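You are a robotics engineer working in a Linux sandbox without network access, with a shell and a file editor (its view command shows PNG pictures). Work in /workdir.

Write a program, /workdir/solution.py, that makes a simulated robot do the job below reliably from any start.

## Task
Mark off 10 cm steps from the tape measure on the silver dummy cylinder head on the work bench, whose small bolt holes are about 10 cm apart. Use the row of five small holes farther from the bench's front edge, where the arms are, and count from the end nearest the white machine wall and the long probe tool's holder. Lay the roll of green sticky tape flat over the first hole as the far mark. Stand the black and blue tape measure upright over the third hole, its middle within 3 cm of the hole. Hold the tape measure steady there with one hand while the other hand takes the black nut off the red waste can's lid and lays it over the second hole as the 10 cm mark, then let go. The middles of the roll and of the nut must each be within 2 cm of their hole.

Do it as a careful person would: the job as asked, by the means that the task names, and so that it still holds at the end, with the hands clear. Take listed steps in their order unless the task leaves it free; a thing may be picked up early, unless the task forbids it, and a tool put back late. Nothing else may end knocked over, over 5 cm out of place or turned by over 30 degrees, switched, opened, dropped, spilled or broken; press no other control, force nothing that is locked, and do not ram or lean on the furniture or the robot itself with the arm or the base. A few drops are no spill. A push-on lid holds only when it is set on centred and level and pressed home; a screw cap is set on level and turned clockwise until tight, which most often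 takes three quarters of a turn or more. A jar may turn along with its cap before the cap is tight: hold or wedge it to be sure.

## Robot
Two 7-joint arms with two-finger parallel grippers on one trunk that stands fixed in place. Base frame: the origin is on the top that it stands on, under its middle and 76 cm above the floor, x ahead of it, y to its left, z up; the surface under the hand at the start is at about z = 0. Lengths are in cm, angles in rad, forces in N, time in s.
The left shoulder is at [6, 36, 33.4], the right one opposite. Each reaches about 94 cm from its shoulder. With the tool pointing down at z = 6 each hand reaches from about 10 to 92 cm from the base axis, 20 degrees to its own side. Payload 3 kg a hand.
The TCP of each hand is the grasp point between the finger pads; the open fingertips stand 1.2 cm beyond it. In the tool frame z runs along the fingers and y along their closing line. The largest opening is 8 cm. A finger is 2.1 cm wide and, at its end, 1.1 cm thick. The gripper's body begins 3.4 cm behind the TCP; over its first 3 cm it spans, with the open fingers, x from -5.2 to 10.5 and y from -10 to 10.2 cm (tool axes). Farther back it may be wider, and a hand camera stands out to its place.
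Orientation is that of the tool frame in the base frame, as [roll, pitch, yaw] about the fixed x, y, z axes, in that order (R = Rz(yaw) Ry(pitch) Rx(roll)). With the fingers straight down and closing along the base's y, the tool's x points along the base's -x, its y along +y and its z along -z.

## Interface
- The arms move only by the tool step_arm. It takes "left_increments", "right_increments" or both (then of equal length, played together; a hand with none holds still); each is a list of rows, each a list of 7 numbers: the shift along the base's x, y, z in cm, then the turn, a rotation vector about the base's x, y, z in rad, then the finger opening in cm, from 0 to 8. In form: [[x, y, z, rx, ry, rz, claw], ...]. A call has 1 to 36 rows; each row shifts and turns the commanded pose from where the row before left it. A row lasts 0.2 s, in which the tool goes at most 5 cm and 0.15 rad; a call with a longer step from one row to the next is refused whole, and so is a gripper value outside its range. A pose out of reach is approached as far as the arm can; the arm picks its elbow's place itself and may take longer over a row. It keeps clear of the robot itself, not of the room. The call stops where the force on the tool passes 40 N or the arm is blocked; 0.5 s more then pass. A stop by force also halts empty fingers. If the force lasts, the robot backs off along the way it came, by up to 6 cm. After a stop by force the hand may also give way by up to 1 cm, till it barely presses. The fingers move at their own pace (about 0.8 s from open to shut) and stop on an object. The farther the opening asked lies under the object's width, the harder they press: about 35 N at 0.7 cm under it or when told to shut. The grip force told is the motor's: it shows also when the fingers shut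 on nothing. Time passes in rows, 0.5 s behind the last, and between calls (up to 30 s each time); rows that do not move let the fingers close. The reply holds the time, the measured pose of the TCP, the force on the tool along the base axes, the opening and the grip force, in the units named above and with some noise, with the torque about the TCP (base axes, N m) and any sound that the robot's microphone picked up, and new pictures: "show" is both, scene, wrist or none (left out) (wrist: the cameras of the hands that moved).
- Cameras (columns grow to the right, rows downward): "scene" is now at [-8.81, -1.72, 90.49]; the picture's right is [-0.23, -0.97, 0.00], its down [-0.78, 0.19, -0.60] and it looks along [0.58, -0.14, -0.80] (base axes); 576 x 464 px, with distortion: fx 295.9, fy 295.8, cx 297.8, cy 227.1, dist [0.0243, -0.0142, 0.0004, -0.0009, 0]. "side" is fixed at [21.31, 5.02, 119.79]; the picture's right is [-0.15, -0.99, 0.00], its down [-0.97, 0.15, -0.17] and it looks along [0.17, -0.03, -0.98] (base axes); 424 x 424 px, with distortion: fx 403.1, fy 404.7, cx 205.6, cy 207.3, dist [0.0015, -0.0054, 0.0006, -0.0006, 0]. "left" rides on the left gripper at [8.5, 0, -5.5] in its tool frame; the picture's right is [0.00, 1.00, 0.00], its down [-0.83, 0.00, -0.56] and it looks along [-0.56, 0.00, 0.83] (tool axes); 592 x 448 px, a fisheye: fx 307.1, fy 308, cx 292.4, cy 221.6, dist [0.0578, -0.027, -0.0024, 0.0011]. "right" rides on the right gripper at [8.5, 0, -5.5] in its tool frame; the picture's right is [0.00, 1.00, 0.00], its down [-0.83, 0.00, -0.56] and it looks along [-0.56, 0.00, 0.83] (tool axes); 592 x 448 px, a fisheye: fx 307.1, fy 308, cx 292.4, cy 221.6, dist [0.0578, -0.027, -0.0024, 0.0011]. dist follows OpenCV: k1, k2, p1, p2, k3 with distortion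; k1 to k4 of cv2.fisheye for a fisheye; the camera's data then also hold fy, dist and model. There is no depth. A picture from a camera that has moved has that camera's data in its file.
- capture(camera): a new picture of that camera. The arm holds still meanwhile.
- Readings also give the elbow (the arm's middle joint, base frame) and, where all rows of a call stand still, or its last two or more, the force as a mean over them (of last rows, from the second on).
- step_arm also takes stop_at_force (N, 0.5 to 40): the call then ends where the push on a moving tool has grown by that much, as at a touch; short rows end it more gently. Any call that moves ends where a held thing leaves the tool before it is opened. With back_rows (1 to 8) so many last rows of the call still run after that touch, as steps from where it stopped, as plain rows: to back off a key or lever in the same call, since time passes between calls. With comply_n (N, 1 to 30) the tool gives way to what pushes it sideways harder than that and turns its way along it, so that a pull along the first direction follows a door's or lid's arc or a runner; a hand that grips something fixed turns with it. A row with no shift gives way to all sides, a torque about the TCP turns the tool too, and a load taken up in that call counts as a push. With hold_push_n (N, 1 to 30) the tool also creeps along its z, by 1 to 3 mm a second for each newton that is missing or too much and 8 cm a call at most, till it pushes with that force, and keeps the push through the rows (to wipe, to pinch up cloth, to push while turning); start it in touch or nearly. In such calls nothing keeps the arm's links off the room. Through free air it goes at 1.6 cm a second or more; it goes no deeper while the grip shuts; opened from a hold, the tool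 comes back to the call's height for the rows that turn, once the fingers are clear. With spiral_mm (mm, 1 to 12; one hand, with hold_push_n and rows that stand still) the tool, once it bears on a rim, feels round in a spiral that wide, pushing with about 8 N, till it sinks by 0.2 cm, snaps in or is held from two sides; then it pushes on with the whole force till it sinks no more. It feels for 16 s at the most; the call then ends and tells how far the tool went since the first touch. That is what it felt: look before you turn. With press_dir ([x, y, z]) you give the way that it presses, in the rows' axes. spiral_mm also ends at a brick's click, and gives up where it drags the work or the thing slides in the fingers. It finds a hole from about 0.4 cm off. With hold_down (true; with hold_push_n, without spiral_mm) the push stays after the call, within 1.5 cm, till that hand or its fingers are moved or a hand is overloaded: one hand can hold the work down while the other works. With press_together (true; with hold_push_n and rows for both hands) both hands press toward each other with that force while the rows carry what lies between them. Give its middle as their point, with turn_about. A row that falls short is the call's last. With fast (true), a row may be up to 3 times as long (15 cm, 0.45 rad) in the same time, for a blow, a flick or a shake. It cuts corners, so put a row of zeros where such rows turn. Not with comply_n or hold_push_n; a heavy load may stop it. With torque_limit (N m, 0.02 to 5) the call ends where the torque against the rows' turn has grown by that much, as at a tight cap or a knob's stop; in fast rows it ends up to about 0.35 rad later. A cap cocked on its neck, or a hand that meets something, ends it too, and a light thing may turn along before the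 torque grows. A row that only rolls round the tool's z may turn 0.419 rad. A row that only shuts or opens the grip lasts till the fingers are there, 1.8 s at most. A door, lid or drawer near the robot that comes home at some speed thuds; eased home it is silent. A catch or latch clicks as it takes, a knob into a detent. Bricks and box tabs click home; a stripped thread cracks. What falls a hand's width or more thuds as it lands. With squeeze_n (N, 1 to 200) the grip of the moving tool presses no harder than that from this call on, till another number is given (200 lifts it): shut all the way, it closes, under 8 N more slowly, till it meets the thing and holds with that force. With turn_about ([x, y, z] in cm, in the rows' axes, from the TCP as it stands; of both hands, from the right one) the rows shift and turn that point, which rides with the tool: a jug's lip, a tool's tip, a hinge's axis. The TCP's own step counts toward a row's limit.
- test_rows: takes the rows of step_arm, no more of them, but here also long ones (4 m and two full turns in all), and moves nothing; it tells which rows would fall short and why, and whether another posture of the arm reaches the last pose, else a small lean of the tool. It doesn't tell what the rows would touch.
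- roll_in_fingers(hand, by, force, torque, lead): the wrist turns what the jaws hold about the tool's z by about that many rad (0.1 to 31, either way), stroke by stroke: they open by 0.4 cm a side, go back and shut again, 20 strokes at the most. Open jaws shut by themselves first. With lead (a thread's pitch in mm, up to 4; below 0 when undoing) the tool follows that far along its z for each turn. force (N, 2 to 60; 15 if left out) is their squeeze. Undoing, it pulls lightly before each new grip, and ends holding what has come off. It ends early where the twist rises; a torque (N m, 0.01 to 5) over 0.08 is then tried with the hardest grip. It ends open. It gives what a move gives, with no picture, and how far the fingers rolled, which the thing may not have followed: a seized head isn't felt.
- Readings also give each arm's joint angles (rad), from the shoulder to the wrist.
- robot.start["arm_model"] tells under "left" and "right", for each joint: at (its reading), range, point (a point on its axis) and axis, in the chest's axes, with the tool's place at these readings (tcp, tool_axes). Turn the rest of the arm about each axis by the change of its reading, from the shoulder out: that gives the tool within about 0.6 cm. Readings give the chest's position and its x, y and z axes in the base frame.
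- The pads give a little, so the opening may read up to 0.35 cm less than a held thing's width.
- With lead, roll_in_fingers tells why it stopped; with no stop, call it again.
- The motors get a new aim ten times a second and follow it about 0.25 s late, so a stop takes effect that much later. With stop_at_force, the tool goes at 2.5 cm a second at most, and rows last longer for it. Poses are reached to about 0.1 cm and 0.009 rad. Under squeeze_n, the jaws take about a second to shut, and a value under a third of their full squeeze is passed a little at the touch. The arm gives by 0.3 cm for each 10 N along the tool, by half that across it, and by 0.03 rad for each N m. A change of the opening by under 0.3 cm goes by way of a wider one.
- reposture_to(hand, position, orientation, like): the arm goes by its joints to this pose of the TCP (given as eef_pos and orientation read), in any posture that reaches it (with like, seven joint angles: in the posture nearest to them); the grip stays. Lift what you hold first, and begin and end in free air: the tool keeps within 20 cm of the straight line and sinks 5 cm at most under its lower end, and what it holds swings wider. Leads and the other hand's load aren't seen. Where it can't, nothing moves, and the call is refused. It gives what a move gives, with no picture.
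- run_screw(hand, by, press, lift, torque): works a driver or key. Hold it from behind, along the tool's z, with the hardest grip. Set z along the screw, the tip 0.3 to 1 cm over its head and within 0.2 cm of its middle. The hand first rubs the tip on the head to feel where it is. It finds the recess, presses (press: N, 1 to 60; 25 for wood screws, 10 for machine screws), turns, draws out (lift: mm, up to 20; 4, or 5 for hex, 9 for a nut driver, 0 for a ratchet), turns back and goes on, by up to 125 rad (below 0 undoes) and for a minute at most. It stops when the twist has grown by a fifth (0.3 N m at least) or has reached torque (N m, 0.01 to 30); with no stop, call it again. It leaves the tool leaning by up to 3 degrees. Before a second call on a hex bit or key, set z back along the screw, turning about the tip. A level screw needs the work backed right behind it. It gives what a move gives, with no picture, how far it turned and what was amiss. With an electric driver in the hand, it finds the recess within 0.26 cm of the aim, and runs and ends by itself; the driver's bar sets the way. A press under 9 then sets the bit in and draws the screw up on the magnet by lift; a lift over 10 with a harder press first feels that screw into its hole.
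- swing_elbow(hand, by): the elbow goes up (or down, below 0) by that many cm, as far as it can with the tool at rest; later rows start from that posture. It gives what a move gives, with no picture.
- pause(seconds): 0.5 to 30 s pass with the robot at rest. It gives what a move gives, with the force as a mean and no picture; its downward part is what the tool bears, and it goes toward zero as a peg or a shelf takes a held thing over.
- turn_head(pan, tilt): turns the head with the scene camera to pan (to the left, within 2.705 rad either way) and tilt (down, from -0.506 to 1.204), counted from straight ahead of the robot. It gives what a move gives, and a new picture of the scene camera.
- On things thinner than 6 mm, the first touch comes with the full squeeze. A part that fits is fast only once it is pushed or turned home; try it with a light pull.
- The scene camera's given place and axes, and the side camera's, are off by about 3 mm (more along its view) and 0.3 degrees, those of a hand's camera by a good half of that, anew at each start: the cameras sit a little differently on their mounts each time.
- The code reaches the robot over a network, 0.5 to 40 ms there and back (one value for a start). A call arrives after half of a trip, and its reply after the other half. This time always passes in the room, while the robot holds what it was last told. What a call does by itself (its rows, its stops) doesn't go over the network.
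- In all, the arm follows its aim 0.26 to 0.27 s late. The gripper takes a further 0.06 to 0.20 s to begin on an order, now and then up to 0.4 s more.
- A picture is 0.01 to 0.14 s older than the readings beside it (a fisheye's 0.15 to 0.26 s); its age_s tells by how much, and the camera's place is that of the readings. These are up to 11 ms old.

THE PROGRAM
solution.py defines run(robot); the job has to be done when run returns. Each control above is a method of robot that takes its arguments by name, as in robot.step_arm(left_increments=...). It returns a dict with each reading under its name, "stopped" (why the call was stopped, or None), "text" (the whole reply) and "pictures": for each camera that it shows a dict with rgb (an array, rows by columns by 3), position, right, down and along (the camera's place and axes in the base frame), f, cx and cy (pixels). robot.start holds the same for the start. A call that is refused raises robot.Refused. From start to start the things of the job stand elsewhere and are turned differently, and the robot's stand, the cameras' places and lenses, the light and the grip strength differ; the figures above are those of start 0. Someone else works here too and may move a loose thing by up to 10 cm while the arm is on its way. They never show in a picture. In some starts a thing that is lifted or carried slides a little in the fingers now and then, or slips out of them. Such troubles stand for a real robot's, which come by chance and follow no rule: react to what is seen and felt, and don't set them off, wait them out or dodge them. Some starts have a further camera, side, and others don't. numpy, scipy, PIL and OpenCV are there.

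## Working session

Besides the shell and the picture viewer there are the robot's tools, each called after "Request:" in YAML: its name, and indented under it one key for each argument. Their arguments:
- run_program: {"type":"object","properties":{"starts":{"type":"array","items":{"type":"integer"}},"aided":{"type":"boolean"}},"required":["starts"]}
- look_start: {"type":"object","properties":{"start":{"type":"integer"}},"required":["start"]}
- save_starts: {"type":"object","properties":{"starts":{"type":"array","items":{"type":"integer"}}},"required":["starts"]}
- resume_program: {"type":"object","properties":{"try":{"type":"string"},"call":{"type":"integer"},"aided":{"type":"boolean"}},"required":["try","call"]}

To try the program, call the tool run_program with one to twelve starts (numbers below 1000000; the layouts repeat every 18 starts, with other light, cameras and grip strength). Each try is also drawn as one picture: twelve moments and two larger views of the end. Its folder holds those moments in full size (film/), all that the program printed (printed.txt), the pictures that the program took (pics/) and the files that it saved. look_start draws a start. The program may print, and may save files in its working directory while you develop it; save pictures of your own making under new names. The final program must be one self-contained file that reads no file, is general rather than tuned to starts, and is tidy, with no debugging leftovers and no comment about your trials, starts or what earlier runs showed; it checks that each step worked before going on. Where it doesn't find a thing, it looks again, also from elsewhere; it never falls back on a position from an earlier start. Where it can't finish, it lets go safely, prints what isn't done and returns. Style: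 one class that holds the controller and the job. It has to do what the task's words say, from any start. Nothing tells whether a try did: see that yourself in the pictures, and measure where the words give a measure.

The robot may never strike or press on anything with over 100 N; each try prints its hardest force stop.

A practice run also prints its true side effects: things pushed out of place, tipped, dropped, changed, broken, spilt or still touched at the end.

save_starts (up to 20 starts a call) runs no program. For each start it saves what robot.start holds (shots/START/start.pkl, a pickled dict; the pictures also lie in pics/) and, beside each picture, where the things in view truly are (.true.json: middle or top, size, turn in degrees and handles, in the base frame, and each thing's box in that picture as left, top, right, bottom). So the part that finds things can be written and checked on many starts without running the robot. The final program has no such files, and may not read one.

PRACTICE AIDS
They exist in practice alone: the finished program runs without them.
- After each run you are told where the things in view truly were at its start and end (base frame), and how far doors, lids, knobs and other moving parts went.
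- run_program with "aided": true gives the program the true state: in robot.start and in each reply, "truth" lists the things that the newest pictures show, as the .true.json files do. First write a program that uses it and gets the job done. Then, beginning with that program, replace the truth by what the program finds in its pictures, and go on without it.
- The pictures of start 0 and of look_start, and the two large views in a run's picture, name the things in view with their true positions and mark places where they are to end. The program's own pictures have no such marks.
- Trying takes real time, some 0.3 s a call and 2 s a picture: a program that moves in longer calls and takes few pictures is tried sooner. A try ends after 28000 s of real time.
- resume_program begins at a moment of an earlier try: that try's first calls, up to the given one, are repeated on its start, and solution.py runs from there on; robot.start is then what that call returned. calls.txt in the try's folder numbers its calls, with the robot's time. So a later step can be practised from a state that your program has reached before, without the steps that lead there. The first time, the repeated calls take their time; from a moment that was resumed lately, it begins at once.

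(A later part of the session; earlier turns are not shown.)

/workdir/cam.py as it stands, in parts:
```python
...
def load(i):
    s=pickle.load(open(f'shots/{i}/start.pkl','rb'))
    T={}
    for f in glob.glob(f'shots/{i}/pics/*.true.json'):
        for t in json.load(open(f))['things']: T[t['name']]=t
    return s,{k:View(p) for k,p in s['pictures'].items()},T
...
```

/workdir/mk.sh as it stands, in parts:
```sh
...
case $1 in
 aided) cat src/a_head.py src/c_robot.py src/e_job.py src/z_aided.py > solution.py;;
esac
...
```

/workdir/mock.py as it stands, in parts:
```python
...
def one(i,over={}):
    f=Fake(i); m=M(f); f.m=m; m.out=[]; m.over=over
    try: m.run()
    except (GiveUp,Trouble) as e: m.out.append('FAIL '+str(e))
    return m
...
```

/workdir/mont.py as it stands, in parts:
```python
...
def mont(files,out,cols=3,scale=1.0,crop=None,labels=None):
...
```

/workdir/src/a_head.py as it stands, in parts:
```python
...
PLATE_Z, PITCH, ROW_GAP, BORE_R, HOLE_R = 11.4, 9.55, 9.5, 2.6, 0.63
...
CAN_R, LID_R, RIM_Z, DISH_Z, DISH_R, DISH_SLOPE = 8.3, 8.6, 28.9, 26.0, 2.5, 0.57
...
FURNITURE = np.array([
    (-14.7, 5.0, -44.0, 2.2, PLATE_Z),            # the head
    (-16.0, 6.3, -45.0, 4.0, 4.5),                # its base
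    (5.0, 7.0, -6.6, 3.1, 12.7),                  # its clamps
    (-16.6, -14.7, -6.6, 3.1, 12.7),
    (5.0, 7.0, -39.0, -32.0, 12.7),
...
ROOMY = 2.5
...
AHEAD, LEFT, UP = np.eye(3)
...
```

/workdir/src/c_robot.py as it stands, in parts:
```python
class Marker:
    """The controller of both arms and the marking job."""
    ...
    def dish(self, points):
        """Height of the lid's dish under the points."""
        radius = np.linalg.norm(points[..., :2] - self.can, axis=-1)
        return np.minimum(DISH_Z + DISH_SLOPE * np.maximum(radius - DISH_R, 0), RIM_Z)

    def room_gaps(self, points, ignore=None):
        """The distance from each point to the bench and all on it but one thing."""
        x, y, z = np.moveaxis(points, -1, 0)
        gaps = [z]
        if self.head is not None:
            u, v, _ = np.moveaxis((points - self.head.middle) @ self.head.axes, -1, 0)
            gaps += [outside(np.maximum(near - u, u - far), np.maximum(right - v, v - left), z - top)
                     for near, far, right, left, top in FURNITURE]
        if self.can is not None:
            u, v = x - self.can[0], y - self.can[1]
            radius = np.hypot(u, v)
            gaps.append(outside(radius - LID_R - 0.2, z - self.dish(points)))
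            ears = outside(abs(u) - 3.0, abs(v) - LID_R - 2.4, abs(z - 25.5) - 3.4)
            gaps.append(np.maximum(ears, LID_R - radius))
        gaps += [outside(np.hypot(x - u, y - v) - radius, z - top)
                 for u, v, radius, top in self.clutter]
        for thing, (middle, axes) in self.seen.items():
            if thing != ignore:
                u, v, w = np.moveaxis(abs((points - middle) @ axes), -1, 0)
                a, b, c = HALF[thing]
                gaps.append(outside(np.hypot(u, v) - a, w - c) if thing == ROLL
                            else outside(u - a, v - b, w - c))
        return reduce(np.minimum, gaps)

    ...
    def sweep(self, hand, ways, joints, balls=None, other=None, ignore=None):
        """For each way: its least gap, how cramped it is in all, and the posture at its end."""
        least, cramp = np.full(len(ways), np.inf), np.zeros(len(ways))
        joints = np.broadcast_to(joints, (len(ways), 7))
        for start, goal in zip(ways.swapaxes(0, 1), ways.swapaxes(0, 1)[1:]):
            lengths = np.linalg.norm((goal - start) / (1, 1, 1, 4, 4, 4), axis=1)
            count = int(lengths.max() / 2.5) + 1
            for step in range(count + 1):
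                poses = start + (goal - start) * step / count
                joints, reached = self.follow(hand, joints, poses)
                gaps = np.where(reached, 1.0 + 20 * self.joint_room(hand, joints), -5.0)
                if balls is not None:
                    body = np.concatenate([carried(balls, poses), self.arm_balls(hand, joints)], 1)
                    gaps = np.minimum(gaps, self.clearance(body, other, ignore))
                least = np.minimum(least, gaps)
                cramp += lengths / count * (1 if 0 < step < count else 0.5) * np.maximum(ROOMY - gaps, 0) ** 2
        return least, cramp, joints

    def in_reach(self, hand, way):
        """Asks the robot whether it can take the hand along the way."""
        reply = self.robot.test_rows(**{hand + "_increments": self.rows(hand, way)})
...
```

```bash
cd /workdir && cat cam.py mont.py mock.py && ls runs && ls runs/008_start7 && cat shots/0/pics/*left*.true.json | head -c 5000
```

```text
import numpy as np, cv2, pickle, json, glob
class View:
    def __init__(s,p):
        s.rgb=p.get('rgb'); s.pos=np.array(p['position'],float)
        s.R=np.array([p['right'],p['down'],p['along']],float)
        s.fx=p['f']; s.fy=p.get('fy',p['f']); s.cx=p['cx']; s.cy=p['cy']
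        s.d=np.array(p.get('dist',[0]*5),float); s.fish=p.get('model')=='fisheye'
        s.K=np.array([[s.fx,0,s.cx],[0,s.fy,s.cy],[0,0,1]])
    def proj(s,P):
        P=np.asarray(P,float); c=(P-s.pos)@s.R.T
        x,y,z=c[...,0],c[...,1],c[...,2]
        if s.fish:
            r=np.hypot(x,y)+1e-9; t=np.arctan2(r,z); k=s.d
            td=t*(1+k[0]*t**2+k[1]*t**4+k[2]*t**6+k[3]*t**8)
            u,v=x/r*td,y/r*td
        else:
            a,b=x/z,y/z; r2=a*a+b*b; k1,k2,p1,p2,k3=s.d
            g=1+k1*r2+k2*r2**2+k3*r2**3
            u=a*g+2*p1*a*b+p2*(r2+2*a*a); v=b*g+p1*(r2+2*b*b)+2*p2*a*b
        return np.stack([u*s.fx+s.cx,v*s.fy+s.cy],-1)
    def ray(s,uv):
        uv=np.asarray(uv,float).reshape(-1,1,2)
        n=(cv2.fisheye.undistortPoints(uv,s.K,s.d) if s.fish else cv2.undistortPoints(uv,s.K,s.d)).reshape(-1,2)
        d=np.c_[n,np.ones(len(n))]@s.R
        return d/np.linalg.norm(d,axis=1,keepdims=True)
    def on(s,uv,val,ax=2):
        d=s.ray(uv); return s.pos+d*((val-s.pos[ax])/d[:,ax])[:,None]
    def ortho(s,x0,x1,y0,y1,z,res):
        # rows: x from x1 down to x0; columns: y from y1 down to y0
        X,Y=np.meshgrid(np.arange(x1,x0,-res),np.arange(y1,y0,-res),indexing='ij')
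        uv=s.proj(np.stack([X,Y,np.full_like(X,z)],-1)).astype(np.float32)
        return cv2.remap(s.rgb,uv[...,0],uv[...,1],cv2.INTER_CUBIC)
def load(i):
    s=pickle.load(open(f'shots/{i}/start.pkl','rb'))
    T={}
    for f in glob.glob(f'shots/{i}/pics/*.true.json'):
        for t in json.load(open(f))['things']: T[t['name']]=t
    return s,{k:View(p) for k,p in s['pictures'].items()},T
def loadpic(png):
    p=json.load(open(png[:-4]+'.json')); p['rgb']=cv2.imread(png)[...,::-1].copy(); return View(p)
def grid(im,x1,y1,res,step=10):
    im=im.copy()
    for x in range(-100,150,step):
        r=int(round((x1-x)/res))
        if 0<=r<im.shape[0]: im[r,::3]=(255,255,0); cv2.putText(im,str(x),(2,r-2),0,0.45,(255,255,0),1)
    for y in range(-100,100,step):
        c=int(round((y1-y)/res))
        if 0<=c<im.shape[1]: im[::3,c]=(255,255,0); cv2.putText(im,str(y),(c+2,12),0,0.45,(255,255,0),1)
    return im
import sys, cv2, numpy as np
def mont(files,out,cols=3,scale=1.0,crop=None,labels=None):
    ims=[]
    for i,f in enumerate(files):
        im=cv2.imread(f) if isinstance(f,str) else f
        if crop: im=im[crop[1]:crop[3],crop[0]:crop[2]]
        im=cv2.resize(im,None,fx=scale,fy=scale,interpolation=cv2.INTER_CUBIC if scale>1 else cv2.INTER_AREA).copy()
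        if labels: cv2.putText(im,str(labels[i]),(4,16),0,0.55,(0,255,255),2)
        ims.append(im)
    h=max(i.shape[0] for i in ims); w=max(i.shape[1] for i in ims)
    rows=(len(ims)+cols-1)//cols
    M=np.zeros((rows*h,cols*w,3),np.uint8)
    for k,i in enumerate(ims): M[k//cols*h:k//cols*h+i.shape[0],k%cols*w:k%cols*w+i.shape[1]]=i
    cv2.imwrite(out,M)
import sys, pickle, time, numpy as np
from cam import load
src=''.join(open(f'src/{f}.py').read() for f in('a_head','c_robot','e_job'))
exec(src)
np.set_printoptions(precision=2,suppress=True,linewidth=170)
class Fake:
    def __init__(s,i):
        s.start,_,s.T=load(i); s.m=None; s.floor=-5; s.least=[]
    def test_rows(s,**k): return {'text':'every row is in reach'}
    def reposture_to(s,hand,position,orientation,like):
        q=np.array([like],float)
        for _ in range(5): q,ok=s.m.follow(hand,q,s.m.aim[hand][None])
        return {hand+'_joint angles':q[0].tolist()}
    def step_arm(s,left_increments=None,right_increments=None,stop_at_force=None):
        h='left' if left_increments else 'right'; m=s.m; q=m.joints(h)[None]; p=m.aim[h][:3].copy(); R=tool_axes(m.aim[h]); other=m.other_arm(h)
        for r in left_increments or right_increments:
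            assert np.linalg.norm(r[:3])<=5 and np.linalg.norm(r[3:6])<=0.15,r
            p+=r[:3]; R=Rotation.from_rotvec(r[3:6]).as_matrix()@R
            q,ok=m.follow(h,q,pose_of(p,R)[None])
            if not ok[0]: print('   unreachable',p)
            body=np.concatenate([carried(m.shell,pose_of(p,R)[None]),m.arm_balls(h,q)],1); seen=m.seen; m.seen={}
            s.least.append(m.clearance(body,other)[0]); m.seen=seen
            if stop_at_force and p[2]<s.floor: break
        w=r[6] if r[6]>0 else s.w
        return {'stopped':'touch' if stop_at_force and p[2]<s.floor else None,h+'_eef_pos':p.tolist(),h+'_orientation':Rotation.from_matrix(R).as_euler('xyz').tolist(),h+'_joint angles':q[0].tolist(),h+'_gripper_width':w}
class M(Marker):
    over={}
    def survey(s):
        T=s.robot.T
        for h in HANDS: s.rest(h,ELBOW_IN[h])
        c=T['dummy head on the bench']['centre']; s.head=Place(np.array([37.8,c[1]+20.3,PLATE_Z]),np.eye(3))
        s.can=np.array(T['waste can lid']['centre'][:2]); s.clutter=[(*(s.can-(7,28.7)),4,6)]
        for n,k in{'insulating tape':ROLL,'tape measure':TAPE,'black nut':NUT}.items():
            s.seen[k]=Place(np.array(T[n]['centre']),turned(T[n]['yaw']))
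        s.seen.update(s.over)
    def sight(s,t,h): return s.seen.get(t)
    def search(s,t): raise GiveUp('search')
    def choose(s,h,t,ch):
        t0=time.time(); p,way=Marker.choose(s,h,t,ch); op=ch.opening
        land=h in s.held
        s.robot.w=2*HALF[t][0 if t==ROLL else 1]; s.robot.floor=p[2] if t==NUT or land else -5
        g,_,q=s.sweep(h,np.array([[s.aim[h],*way]]),s.joints(h),s.hand_balls(h,op),s.other_arm(h)); g2,_,q=s.sweep(h,np.array([[way[-1],p]]),q,s.hand_balls(h,op,tips=False),s.other_arm(h),t)
        s.out.append(('->' if land else '| '+t[:4]+' '+h[0])+f'{np.round(p[3:]).astype(int).tolist()} '+(f'top{max(w[2] for w in way):.0f} ' if land else '')+f'{g[0]:.1f}/{g2[0]:.1f} {time.time()-t0:.0f}s'+(f' z{p[2]:.2f}' if t==NUT and not land else '')); return p,way
    def recover(s): raise GiveUp('trouble')
def one(i,over={}):
    f=Fake(i); m=M(f); f.m=m; m.out=[]; m.over=over
    try: m.run()
    except (GiveUp,Trouble) as e: m.out.append('FAIL '+str(e))
    return m
if __name__=='__main__':
  for i in map(int,sys.argv[1:]):
    t0=time.time(); m=one(i); print(i,*m.out,'T%.0f'%(time.time()-t0),'least %.1f'%min(m.robot.least),flush=True)
002_start0
003_start17
004_start0
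005_start4
006_start0
007_start0
007_start1
008_start2
008_start3
008_start4
008_start5
008_start6
008_start7
008_start8
008_start9
calls.txt
film
film.png
log.txt
pics
printed.txt
snap001.pkl
snap002.pkl
snap003.pkl
snap004.pkl
snap005.pkl
snap006.pkl
snap007.pkl
snap008.pkl
solution.py
{"time_s": 0.0, "things": [{"name": "insulating tape", "centre": [46.1, 14.3, 1.0], "size": [6.2, 6.2, 1.9], "yaw": -45.0, "tilt": 0, "foot_top_z": [0.0, 1.9], "box": [253, 27, 299, 71]}, {"name": "dummy head on the bench", "centre": [33.0, -31.7, 8.3], "size": [46.8, 23.6, 8.8], "yaw": -90.0, "tilt": 0, "foot_top_z": [3.9, 12.7], "box": [-55, -125, 179, 115]}, {"name": "tape measure", "centre": [55.8, -15.9, 3.3], "size": [7.2, 3.2, 6.7], "yaw": -90.0, "tilt": 1, "foot_top_z": [0.0, 6.7], "box": [71, 111, 124, 149]}, {"name": "black nut", "centre": [46.1, 31.4, 26.4], "size": [1.9, 1.6, 0.8], "yaw": -65.0, "tilt": 0, "foot_top_z": [26.0, 26.8], "box": [480, 71, 507, 100]}, {"name": "waste can lid", "centre": [45.0, 32.7, 27.5], "handles": [[45.0, 24.1, 28.1]], "moves": "turns", "axis": [-1.0, 0.0, 0.0], "pivot": [45.0, 41.9, 27.8], "now": -0.0, "shut_open": [0.0, 98.0], "box": [375, -85, 623, 198]}, {"name": "red waste can", "centre": [45.0, 33.2, 13.7], "size": [21.6, 16.6, 27.4], "yaw": -90.0, "tilt": 0, "foot_top_z": [0.0, 27.4], "box": [337, -44, 618, 163]}, {"name": "probe tool slide switch", "centre": [21.8, 9.7, 25.6], "handles": [[21.8, 9.7, 25.7]], "moves": "slides", "axis": [0.0, -1.0, 0.0], "now": 0.0, "shut_open": [0.0, 1.2]}, {"name": "probe tool zero button", "centre": [21.8, 5.3, 25.6], "handles": [[21.8, 5.3, 26.1]], "moves": "slides", "axis": [0.0, 0.0, -1.0], "now": -0.0, "shut_open": [0.0, 0.4]}, {"name": "multi-probe tool", "centre": [23.1, 18.5, 21.4], "size": [42.4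, 5.7, 15.5], "yaw": -90.0, "tilt": 0, "foot_top_z": [13.6, 29.1], "handles": [[22.0, 18.5, 25.2]]}, {"name": "right seat foot", "centre": [22.0, 4.1, 13.0], "moves": "slides", "axis": [0.0, 0.0, 1.0], "now": -0.0, "shut_open": [0.0, 0.3]}, {"name": "steel oil pot", "centre": [38.0, 4.0, 3.0], "size": [8.0, 7.8, 6.0], "yaw": -90.0, "tilt": 0, "foot_top_z": [0.0, 6.0], "box": [155, -40, 235, 31]}]}
```

View /workdir/start0/pics/000_scene.png

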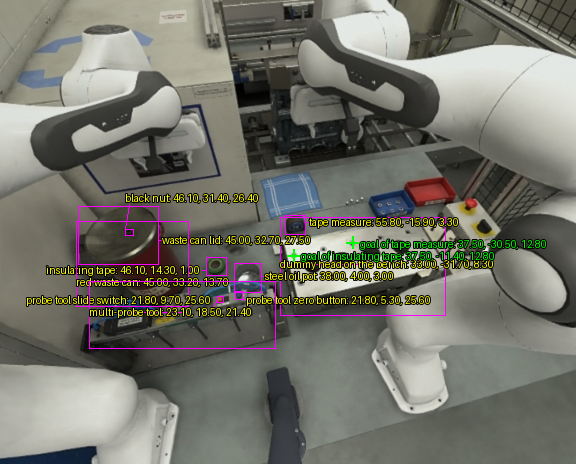

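View /workdir/start0/pics/000_side.png

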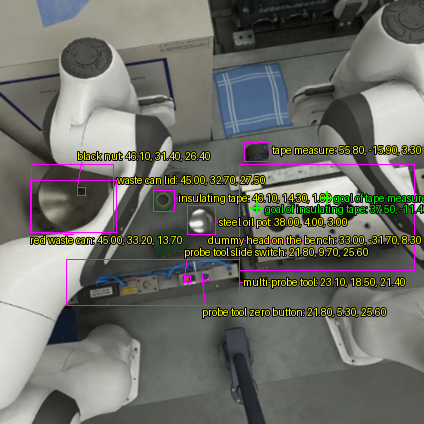

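```bash
cd /workdir && cat > snaps.py <<'E'
import pickle,glob,numpy as np,cv2
from mont import mont
def ld(f): return pickle.load(open(f,'rb'))
def bgr(s): return np.ascontiguousarray(s['pic']['rgb'][...,::-1])
if __name__=='__main__':
    import sys
    fs=sys.argv[3:]
    mont([bgr(ld(f)) for f in fs],sys.argv[1],cols=int(sys.argv[2]),labels=[f[5:].replace('snap','').replace('.pkl','') for f in fs])
E
python3 snaps.py v/a.png 3 runs/008_start3/snap00[1-9].pkl; python3 snaps.py v/b.png 3 runs/008_start3/snap01*.pkl; ls runs/008_start3/
```

```text
calls.txt
film
film.png
log.txt
pics
printed.txt
snap001.pkl
snap002.pkl
snap003.pkl
snap004.pkl
snap005.pkl
snap006.pkl
snap007.pkl
snap008.pkl
snap009.pkl
snap010.pkl
snap011.pkl
snap012.pkl
snap013.pkl
solution.py
```

View /workdir/v/a.png

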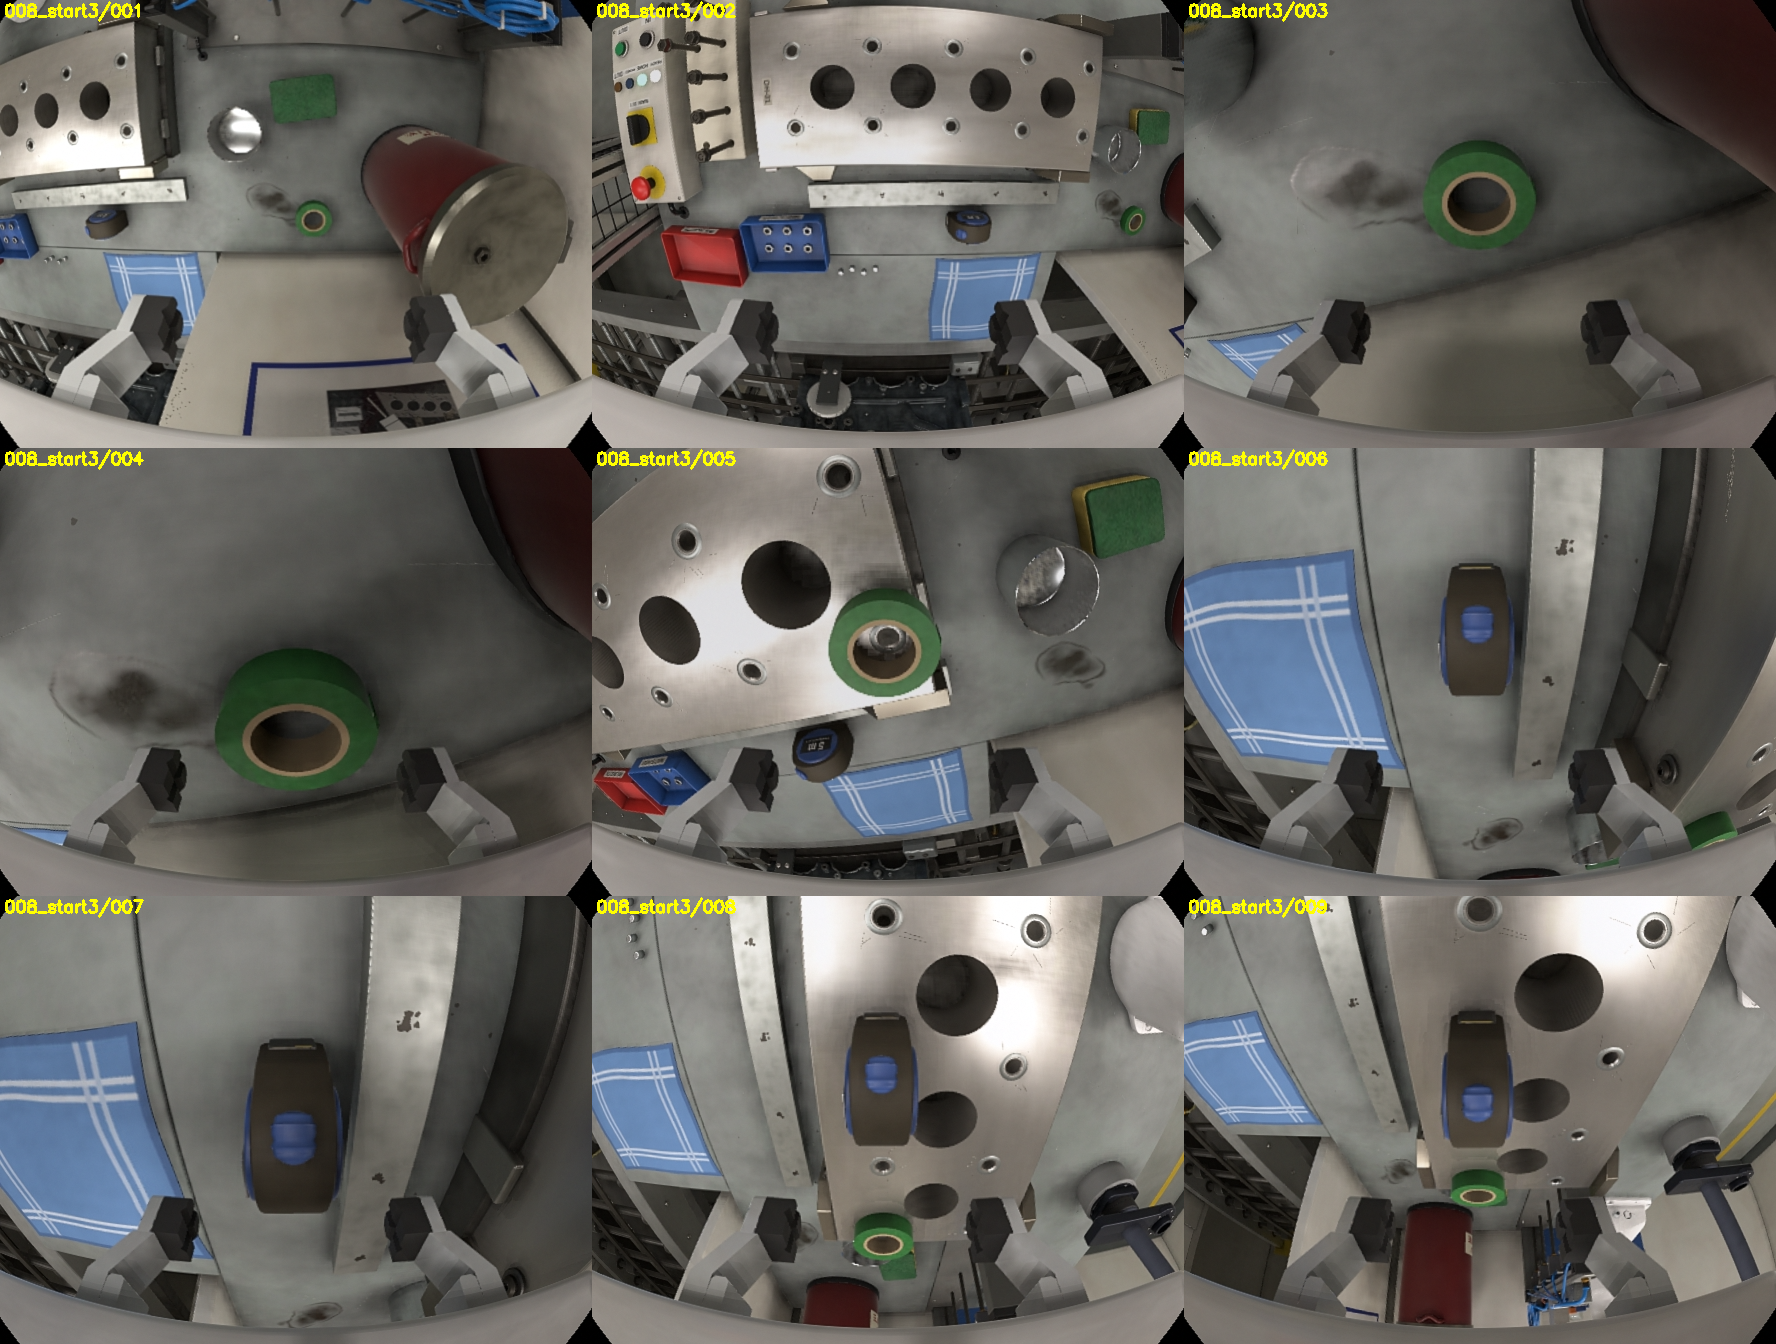

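View /workdir/v/b.png

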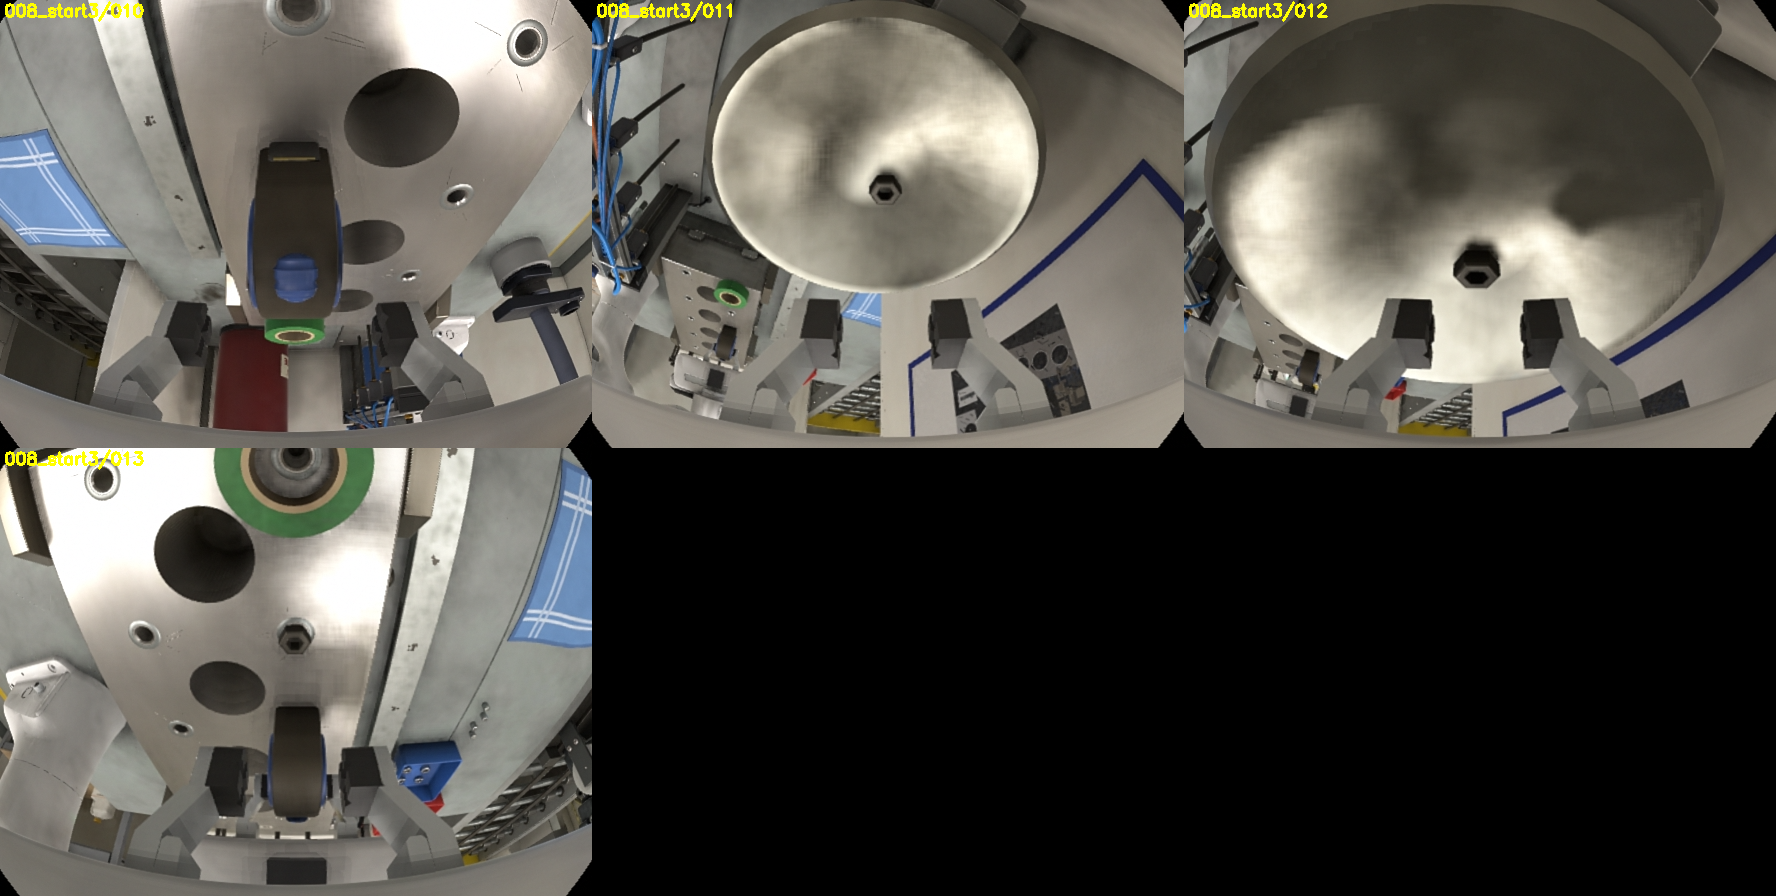

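```bash
cd /workdir && python3 snaps.py v/a.png 3 runs/00[78]_start[0-24-9]/snap001.pkl; python3 snaps.py v/b.png 3 runs/00[78]_start[0-24-9]/snap002.pkl
```

```text
(no output)
```

View /workdir/v/a.png

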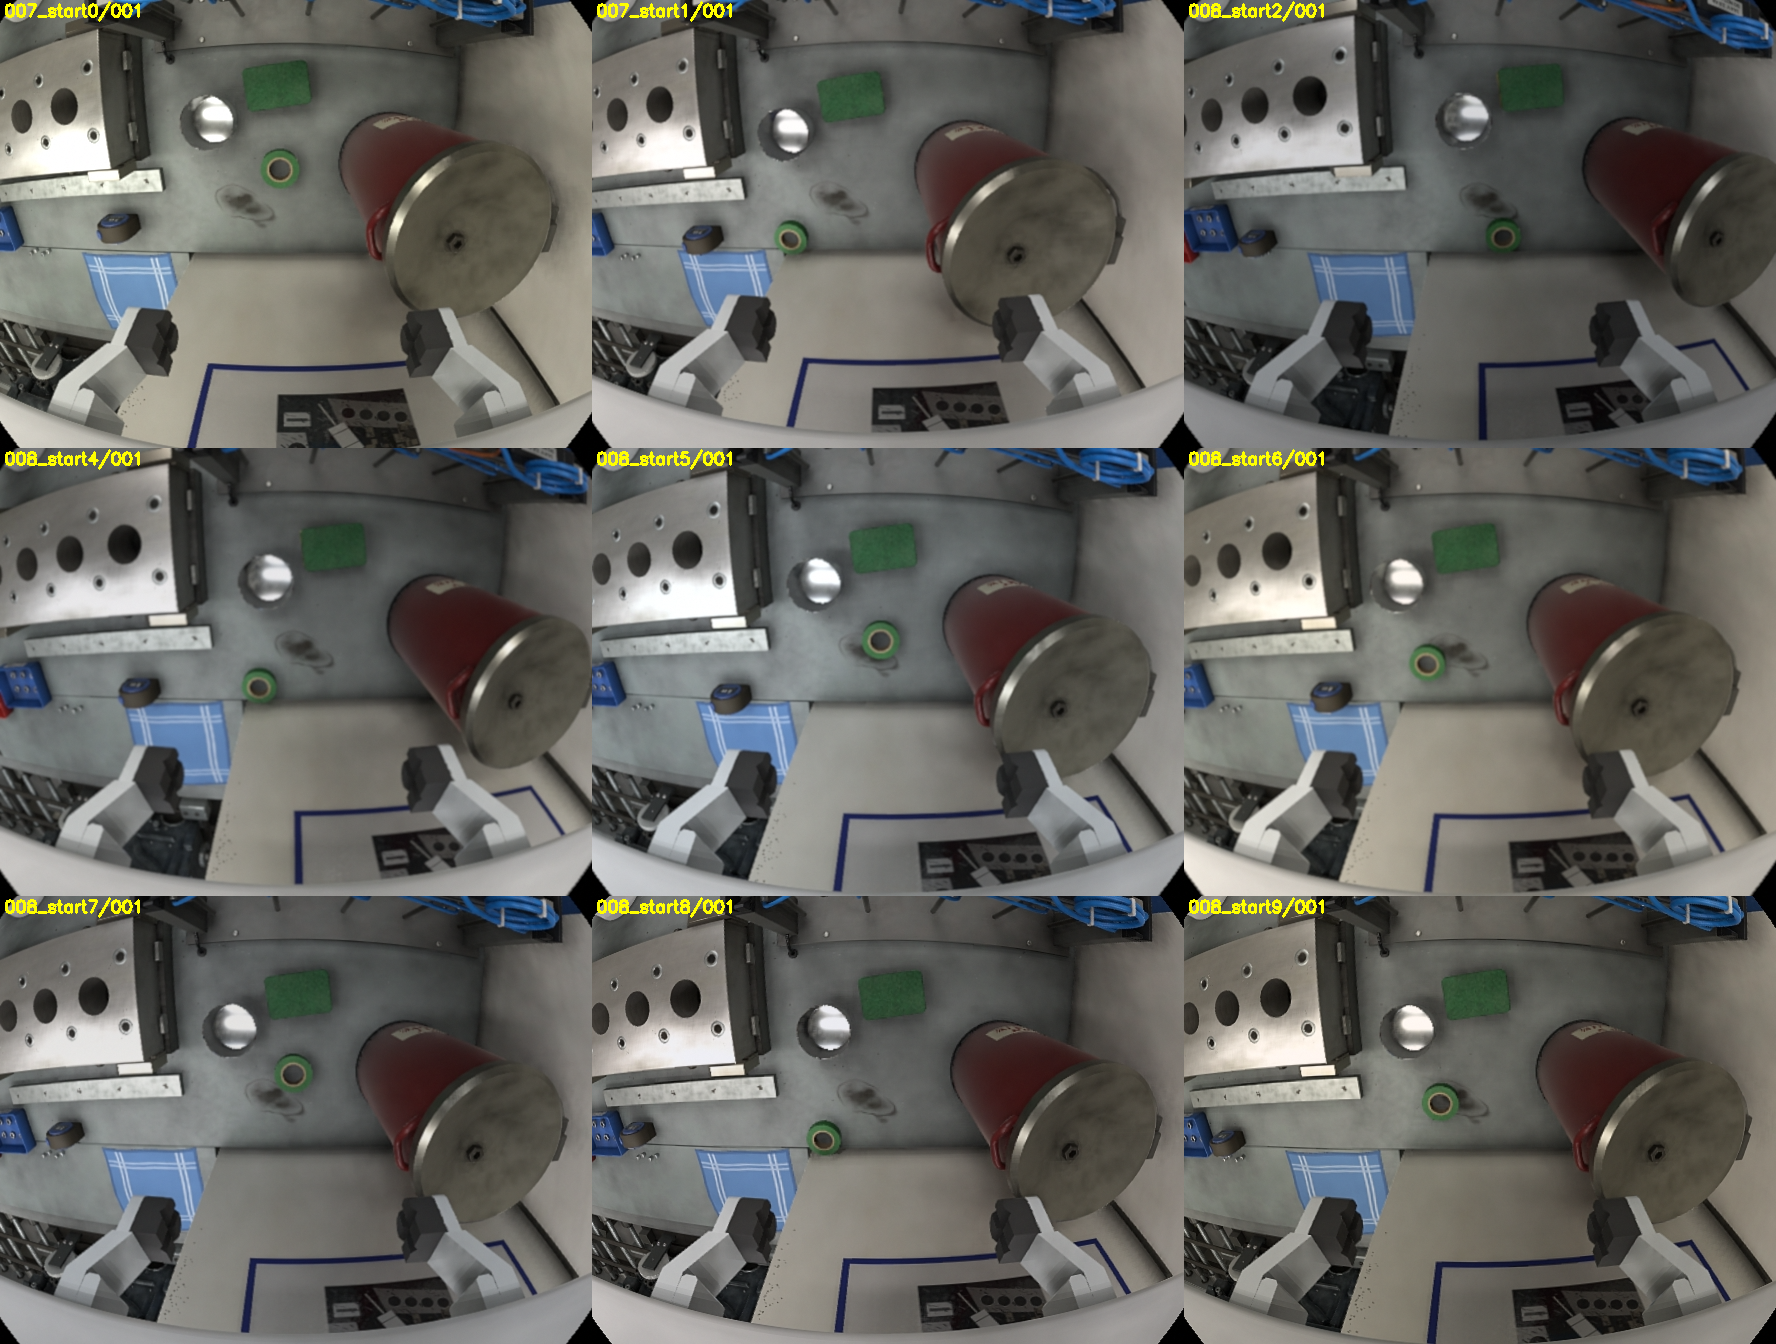

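View /workdir/v/b.png

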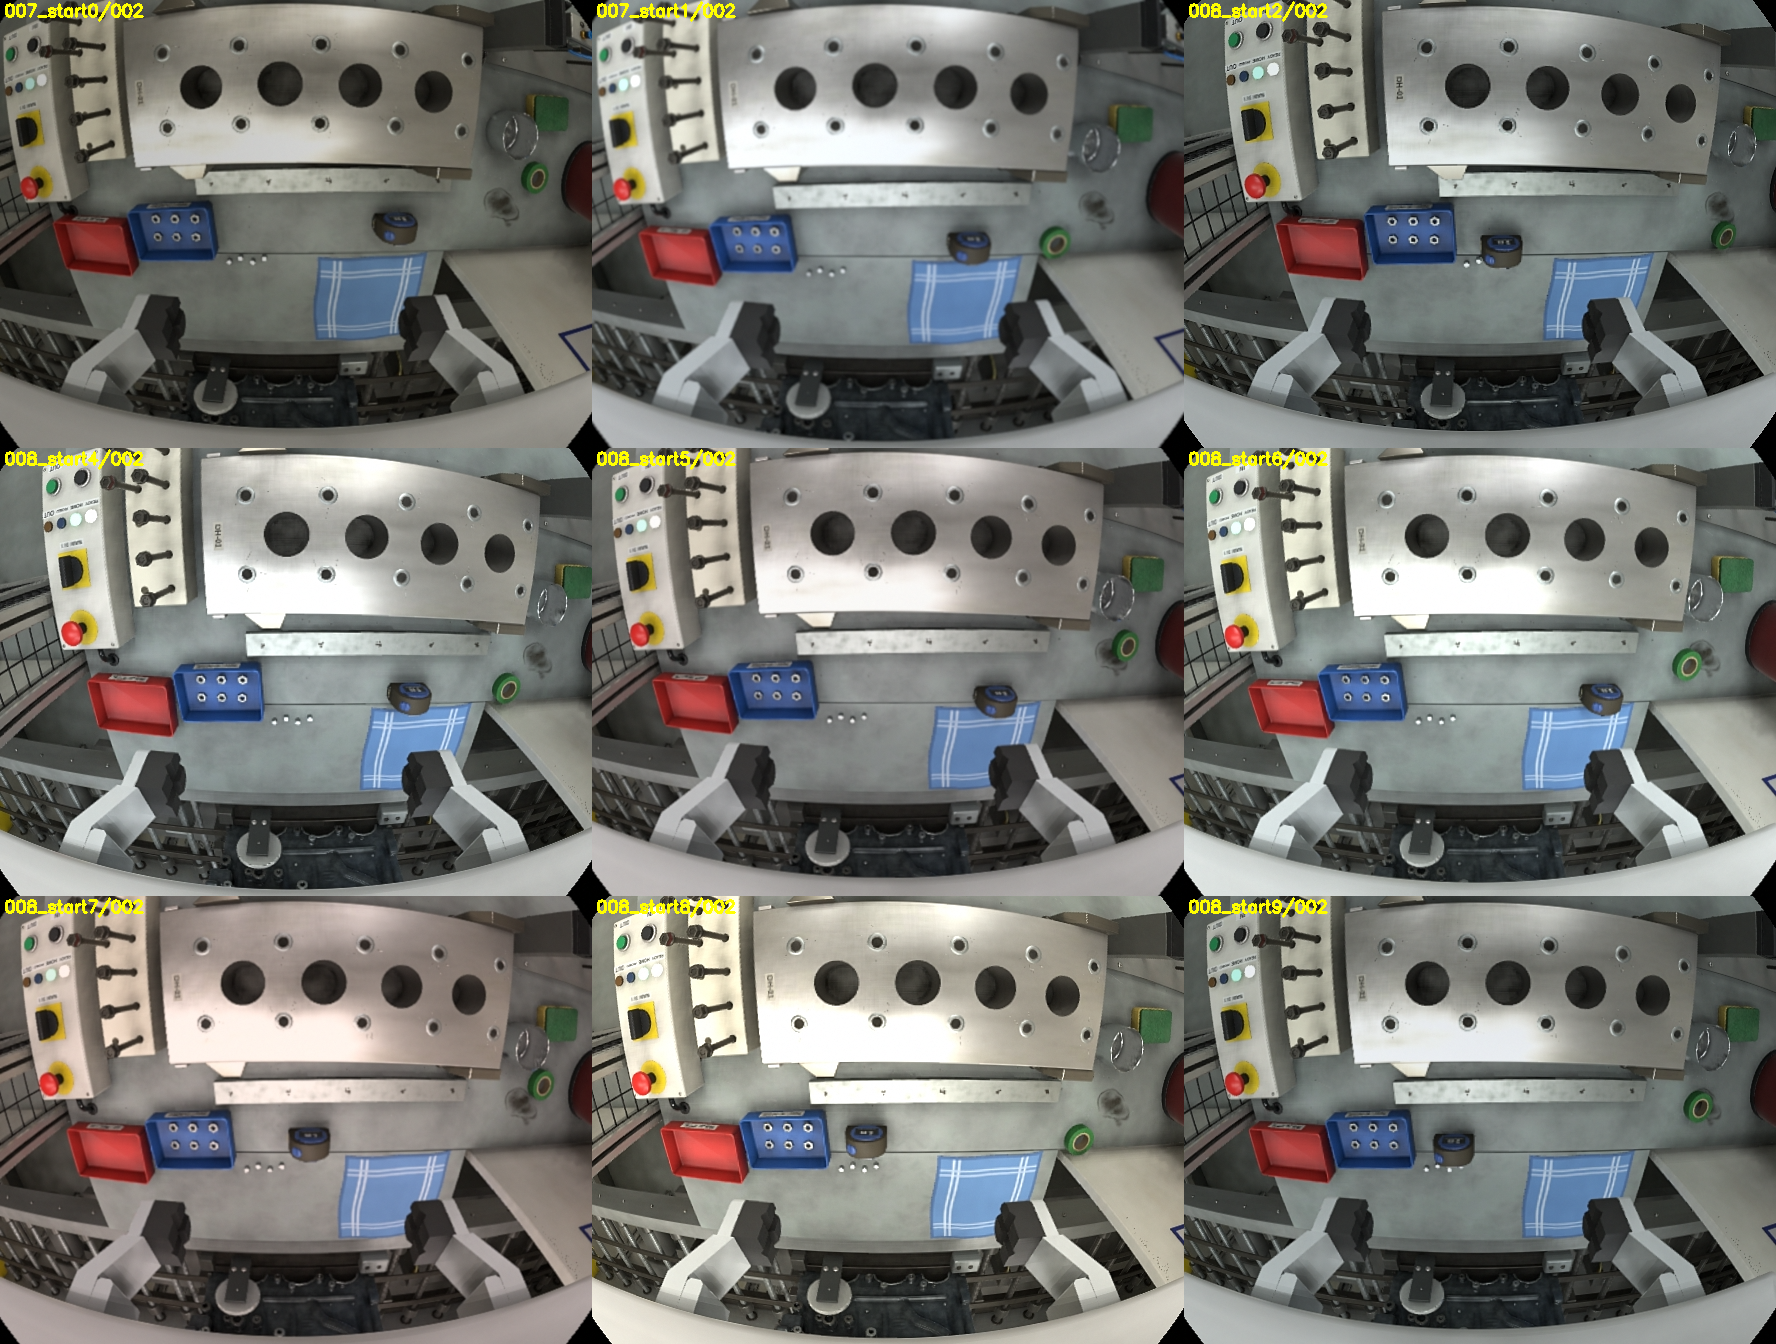

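```bash
cd /workdir && cp -r src src_v2 && python3 - <<'E'
import re
p='src/c_robot.py'; s=open(p).read()
s=s.replace('''    def room_gaps(self, points, ignore=None):''','''    def floor_under(self, points):
        """Height of the bench, the head's plate or the lid's dish under the points."""
        floor = np.zeros(points.shape[:-1])
        if self.head is not None:
            u, v, _ = np.moveaxis((points - self.head.middle) @ self.head.axes, -1, 0)
            near, far, right, left, top = FURNITURE[0]
            floor = np.where((near < u) & (u < far) & (right < v) & (v < left), top, floor)
        if self.can is not None:
            over_lid = np.linalg.norm(points[..., :2] - self.can, axis=-1) < LID_R
            floor = np.where(over_lid, self.dish(points), floor)
        return floor

    def fall_risk(self, points):
        """How hard a thing that fell from each point would land, and how hard to get at it would be."""
        floor = self.floor_under(points)
        fall = points[..., 2] - floor
        cramped = np.clip(5.5 - self.room_gaps(points + (5.5 - fall)[..., None] * UP), 0, 4)
        over_bores = (floor == PLATE_Z) & ((points - self.head.middle) @ self.head.axes[:, 0] < -1)
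        return 0.02 * fall + 0.1 * cramped ** 2 + 1.6 * over_bores

    def room_gaps(self, points, ignore=None):''')
s=s.replace('''                least = np.minimum(least, gaps)
                cramp += lengths / count * (1 if 0 < step < count else 0.5) * np.maximum(ROOMY - gaps, 0) ** 2
''','''                least = np.minimum(least, gaps)
                cost = np.maximum(ROOMY - gaps, 0) ** 2
                if hand in self.held:
                    cost += self.fall_risk(poses[:, :3])
                cramp += cost * lengths / count * (1 if 0 < step < count else 0.5)
''')
open(p,'w').write(s)
E
cat > t15.py <<'E'
import sys,mock,numpy as np
from mock import *
class M2(mock.M):
    def move(s,h,*way,**k):
        if h in s.held and len(way)>1: print('   ',s.held[h].thing,h,np.round(s.aim[h][:4]).astype(int).tolist(),np.round(np.array(way)[:,:4]).astype(int).tolist(),'pot',np.round(s.clutter[0][:2]))
        return mock.Marker.move(s,h,*way,**k)
mock.M=M2
for i in map(int,sys.argv[1:]):
    t0=time.time(); m=one(i); print(i,*m.out,'T%.0f'%(time.time()-t0),'least %.1f'%min(m.robot.least),flush=True)
E
sed -i 's/f=Fake(i); m=M(f)/f=Fake(i); m=globals()["M"](f)/' mock.py; export OMP_NUM_THREADS=1; python3 t15.py 0 2 4 > m1.txt & OMP_NUM_THREADS=1 python3 t15.py 7 8 9 > m2.txt; wait; cat m1.txt m2.txt
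```

```text
    roll right [46, 14, 4, 100] [[46, 14, 7, 100], [48, 4, 16, 125], [41, -11, 19, 150], [38, -11, 15, 150]] pot [38.  4.]
    tape measure right [56, -16, 7, 90] [[62, -16, 13, 90], [56, -23, 19, 90], [38, -30, 19, 90], [38, -30, 19, 90]] pot [38.  4.]
    nut left [46, 32, 30, -65] [[46, 29, 34, -65], [48, 6, 34, -78], [38, -21, 28, -90], [38, -21, 16, -90]] pot [38.  4.]
0 | roll r[100, 0, 0] 2.8/2.6 2s ->[150, 0, 0] top19 2.2/2.6 4s | tape r[90, 0, 0] 2.6/0.8 1s ->[90, 0, 0] top19 0.8/2.9 3s | tape r[90, 18, 0] 4.2/2.6 1s | nut l[-65, 4, 0] 1.3/1.3 1s z27.62 ->[-90, 4, 0] top34 1.7/1.4 5s T29 least 0.8
    roll right [57, 21, 4, 0] [[51, 21, 8, 0], [47, 13, 17, 0], [41, -1, 20, 0], [38, -1, 16, 0]] pot [38. 14.]
    tape measure right [60, -29, 7, 90] [[60, -26, 13, 90], [43, -25, 19, 90], [38, -20, 19, 90], [38, -20, 19, 90]] pot [38. 14.]
    nut left [46, 42, 30, -65] [[46, 39, 34, -65], [48, 16, 34, -78], [38, -11, 28, -90], [38, -11, 16, -90]] pot [38. 14.]
2 | roll r[0, 25, 0] 2.8/1.7 1s ->[0, 25, 0] top20 1.4/1.7 4s | tape r[90, 0, 0] 3.3/4.9 1s ->[90, 0, 0] top19 1.9/4.4 4s | tape r[90, 18, 0] 3.9/2.8 1s | nut l[-65, 4, 0] 1.3/1.3 1s z27.62 ->[-90, 4, 0] top34 1.7/1.4 5s T27 least 1.3
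    roll right [57, 11, 4, -20] [[51, 11, 14, -20], [47, 5, 20, -10], [40, -1, 20, 0], [37, -1, 16, 0]] pot [40. 12.]
    tape measure right [59, -13, 7, 90] [[59, -13, 13, 90], [52, -17, 19, 90], [38, -20, 19, 90], [38, -20, 19, 90]] pot [40. 12.]
    nut left [48, 40, 30, -65] [[48, 40, 34, -65], [49, 15, 31, -77], [38, -10, 22, -90], [38, -10, 15, -90]] pot [40. 12.]
4 | roll r[-20, 20, 0] 3.9/1.0 1s ->[0, 20, 0] top20 1.3/2.6 3s | tape r[90, 0, 0] 2.8/4.8 1s ->[90, 0, 0] top19 2.5/4.5 4s | tape r[90, 18, 0] 3.9/2.8 1s | nut l[-65, 8, 0] 2.1/1.7 1s z27.57 ->[-90, 8, 0] top34 2.3/1.9 5s T27 least 1.0
    roll right [48, 16, 4, 90] [[48, 16, 7, 90], [49, 5, 16, 52], [38, -12, 19, 15], [38, -6, 15, 15]] pot [40.  7.]
    tape measure right [59, -31, 7, 90] [[59, -31, 13, 90], [57, -28, 19, 90], [38, -26, 19, 90], [38, -26, 19, 90]] pot [40.  7.]
    nut left [48, 35, 30, -65] [[48, 35, 34, -65], [49, 10, 31, -77], [38, -15, 22, -90], [38, -15, 15, -90]] pot [40.  7.]
7 | roll r[90, 0, 0] 3.7/1.8 2s ->[15, 0, 0] top19 1.7/3.0 4s | tape r[90, 0, 0] 4.4/4.7 1s ->[90, 0, 0] top19 2.5/3.3 3s | tape r[90, 18, 0] 3.8/2.5 0s | nut l[-65, 8, 0] 2.4/1.7 1s z27.57 ->[-90, 8, 0] top34 2.3/1.9 4s T26 least 1.6
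    roll left [58, 5, 4, 0] [[52, 5, 26, 0], [48, -1, 35, -98], [39, -7, 35, -147], [39, -7, 16, -195]] pot [40.  7.]
    tape measure right [58, -37, 7, 90] [[58, -31, 13, 90], [51, -31, 19, 90], [38, -26, 19, 90], [38, -26, 19, 90]] pot [40.  7.]
    nut left [48, 36, 30, -65] [[48, 36, 34, -65], [49, 10, 31, -77], [38, -15, 22, -90], [38, -15, 15, -90]] pot [40.  7.]
8 | roll l[0, 25, 0] 4.0/1.0 1s ->[-195, 25, 0] top35 1.0/2.3 6s | tape r[90, 0, 0] 6.1/3.4 2s ->[90, 0, 0] top19 2.1/3.3 4s | tape r[90, 18, 0] 3.8/2.5 1s | nut l[-65, 8, 0] 1.7/1.7 1s z27.57 ->[-90, 8, 0] top34 2.2/1.9 5s T30 least 1.0
    roll right [53, 10, 4, -30] [[53, 7, 13, -30], [42, -4, 19, -30], [38, -6, 16, -30], [38, -6, 15, -30]] pot [40.  6.]
    tape measure right [60, -38, 7, 90] [[60, -32, 13, 90], [52, -32, 19, 90], [38, -26, 19, 90], [38, -26, 19, 90]] pot [40.  6.]
    nut left [48, 34, 30, -65] [[48, 34, 34, -65], [49, 6, 31, -77], [38, -12, 22, -90], [38, -15, 15, -90]] pot [40.  6.]
9 | roll r[-30, 0, 0] 3.8/2.8 2s ->[-30, 0, 0] top19 1.7/2.6 4s | tape r[90, 0, 0] 5.0/4.5 2s ->[90, 0, 0] top19 1.3/3.4 4s | tape r[90, 18, 0] 3.8/2.4 1s | nut l[-65, 8, 0] 3.2/1.7 1s z27.57 ->[-90, 8, 0] top34 2.5/1.9 6s T32 least 1.6
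```

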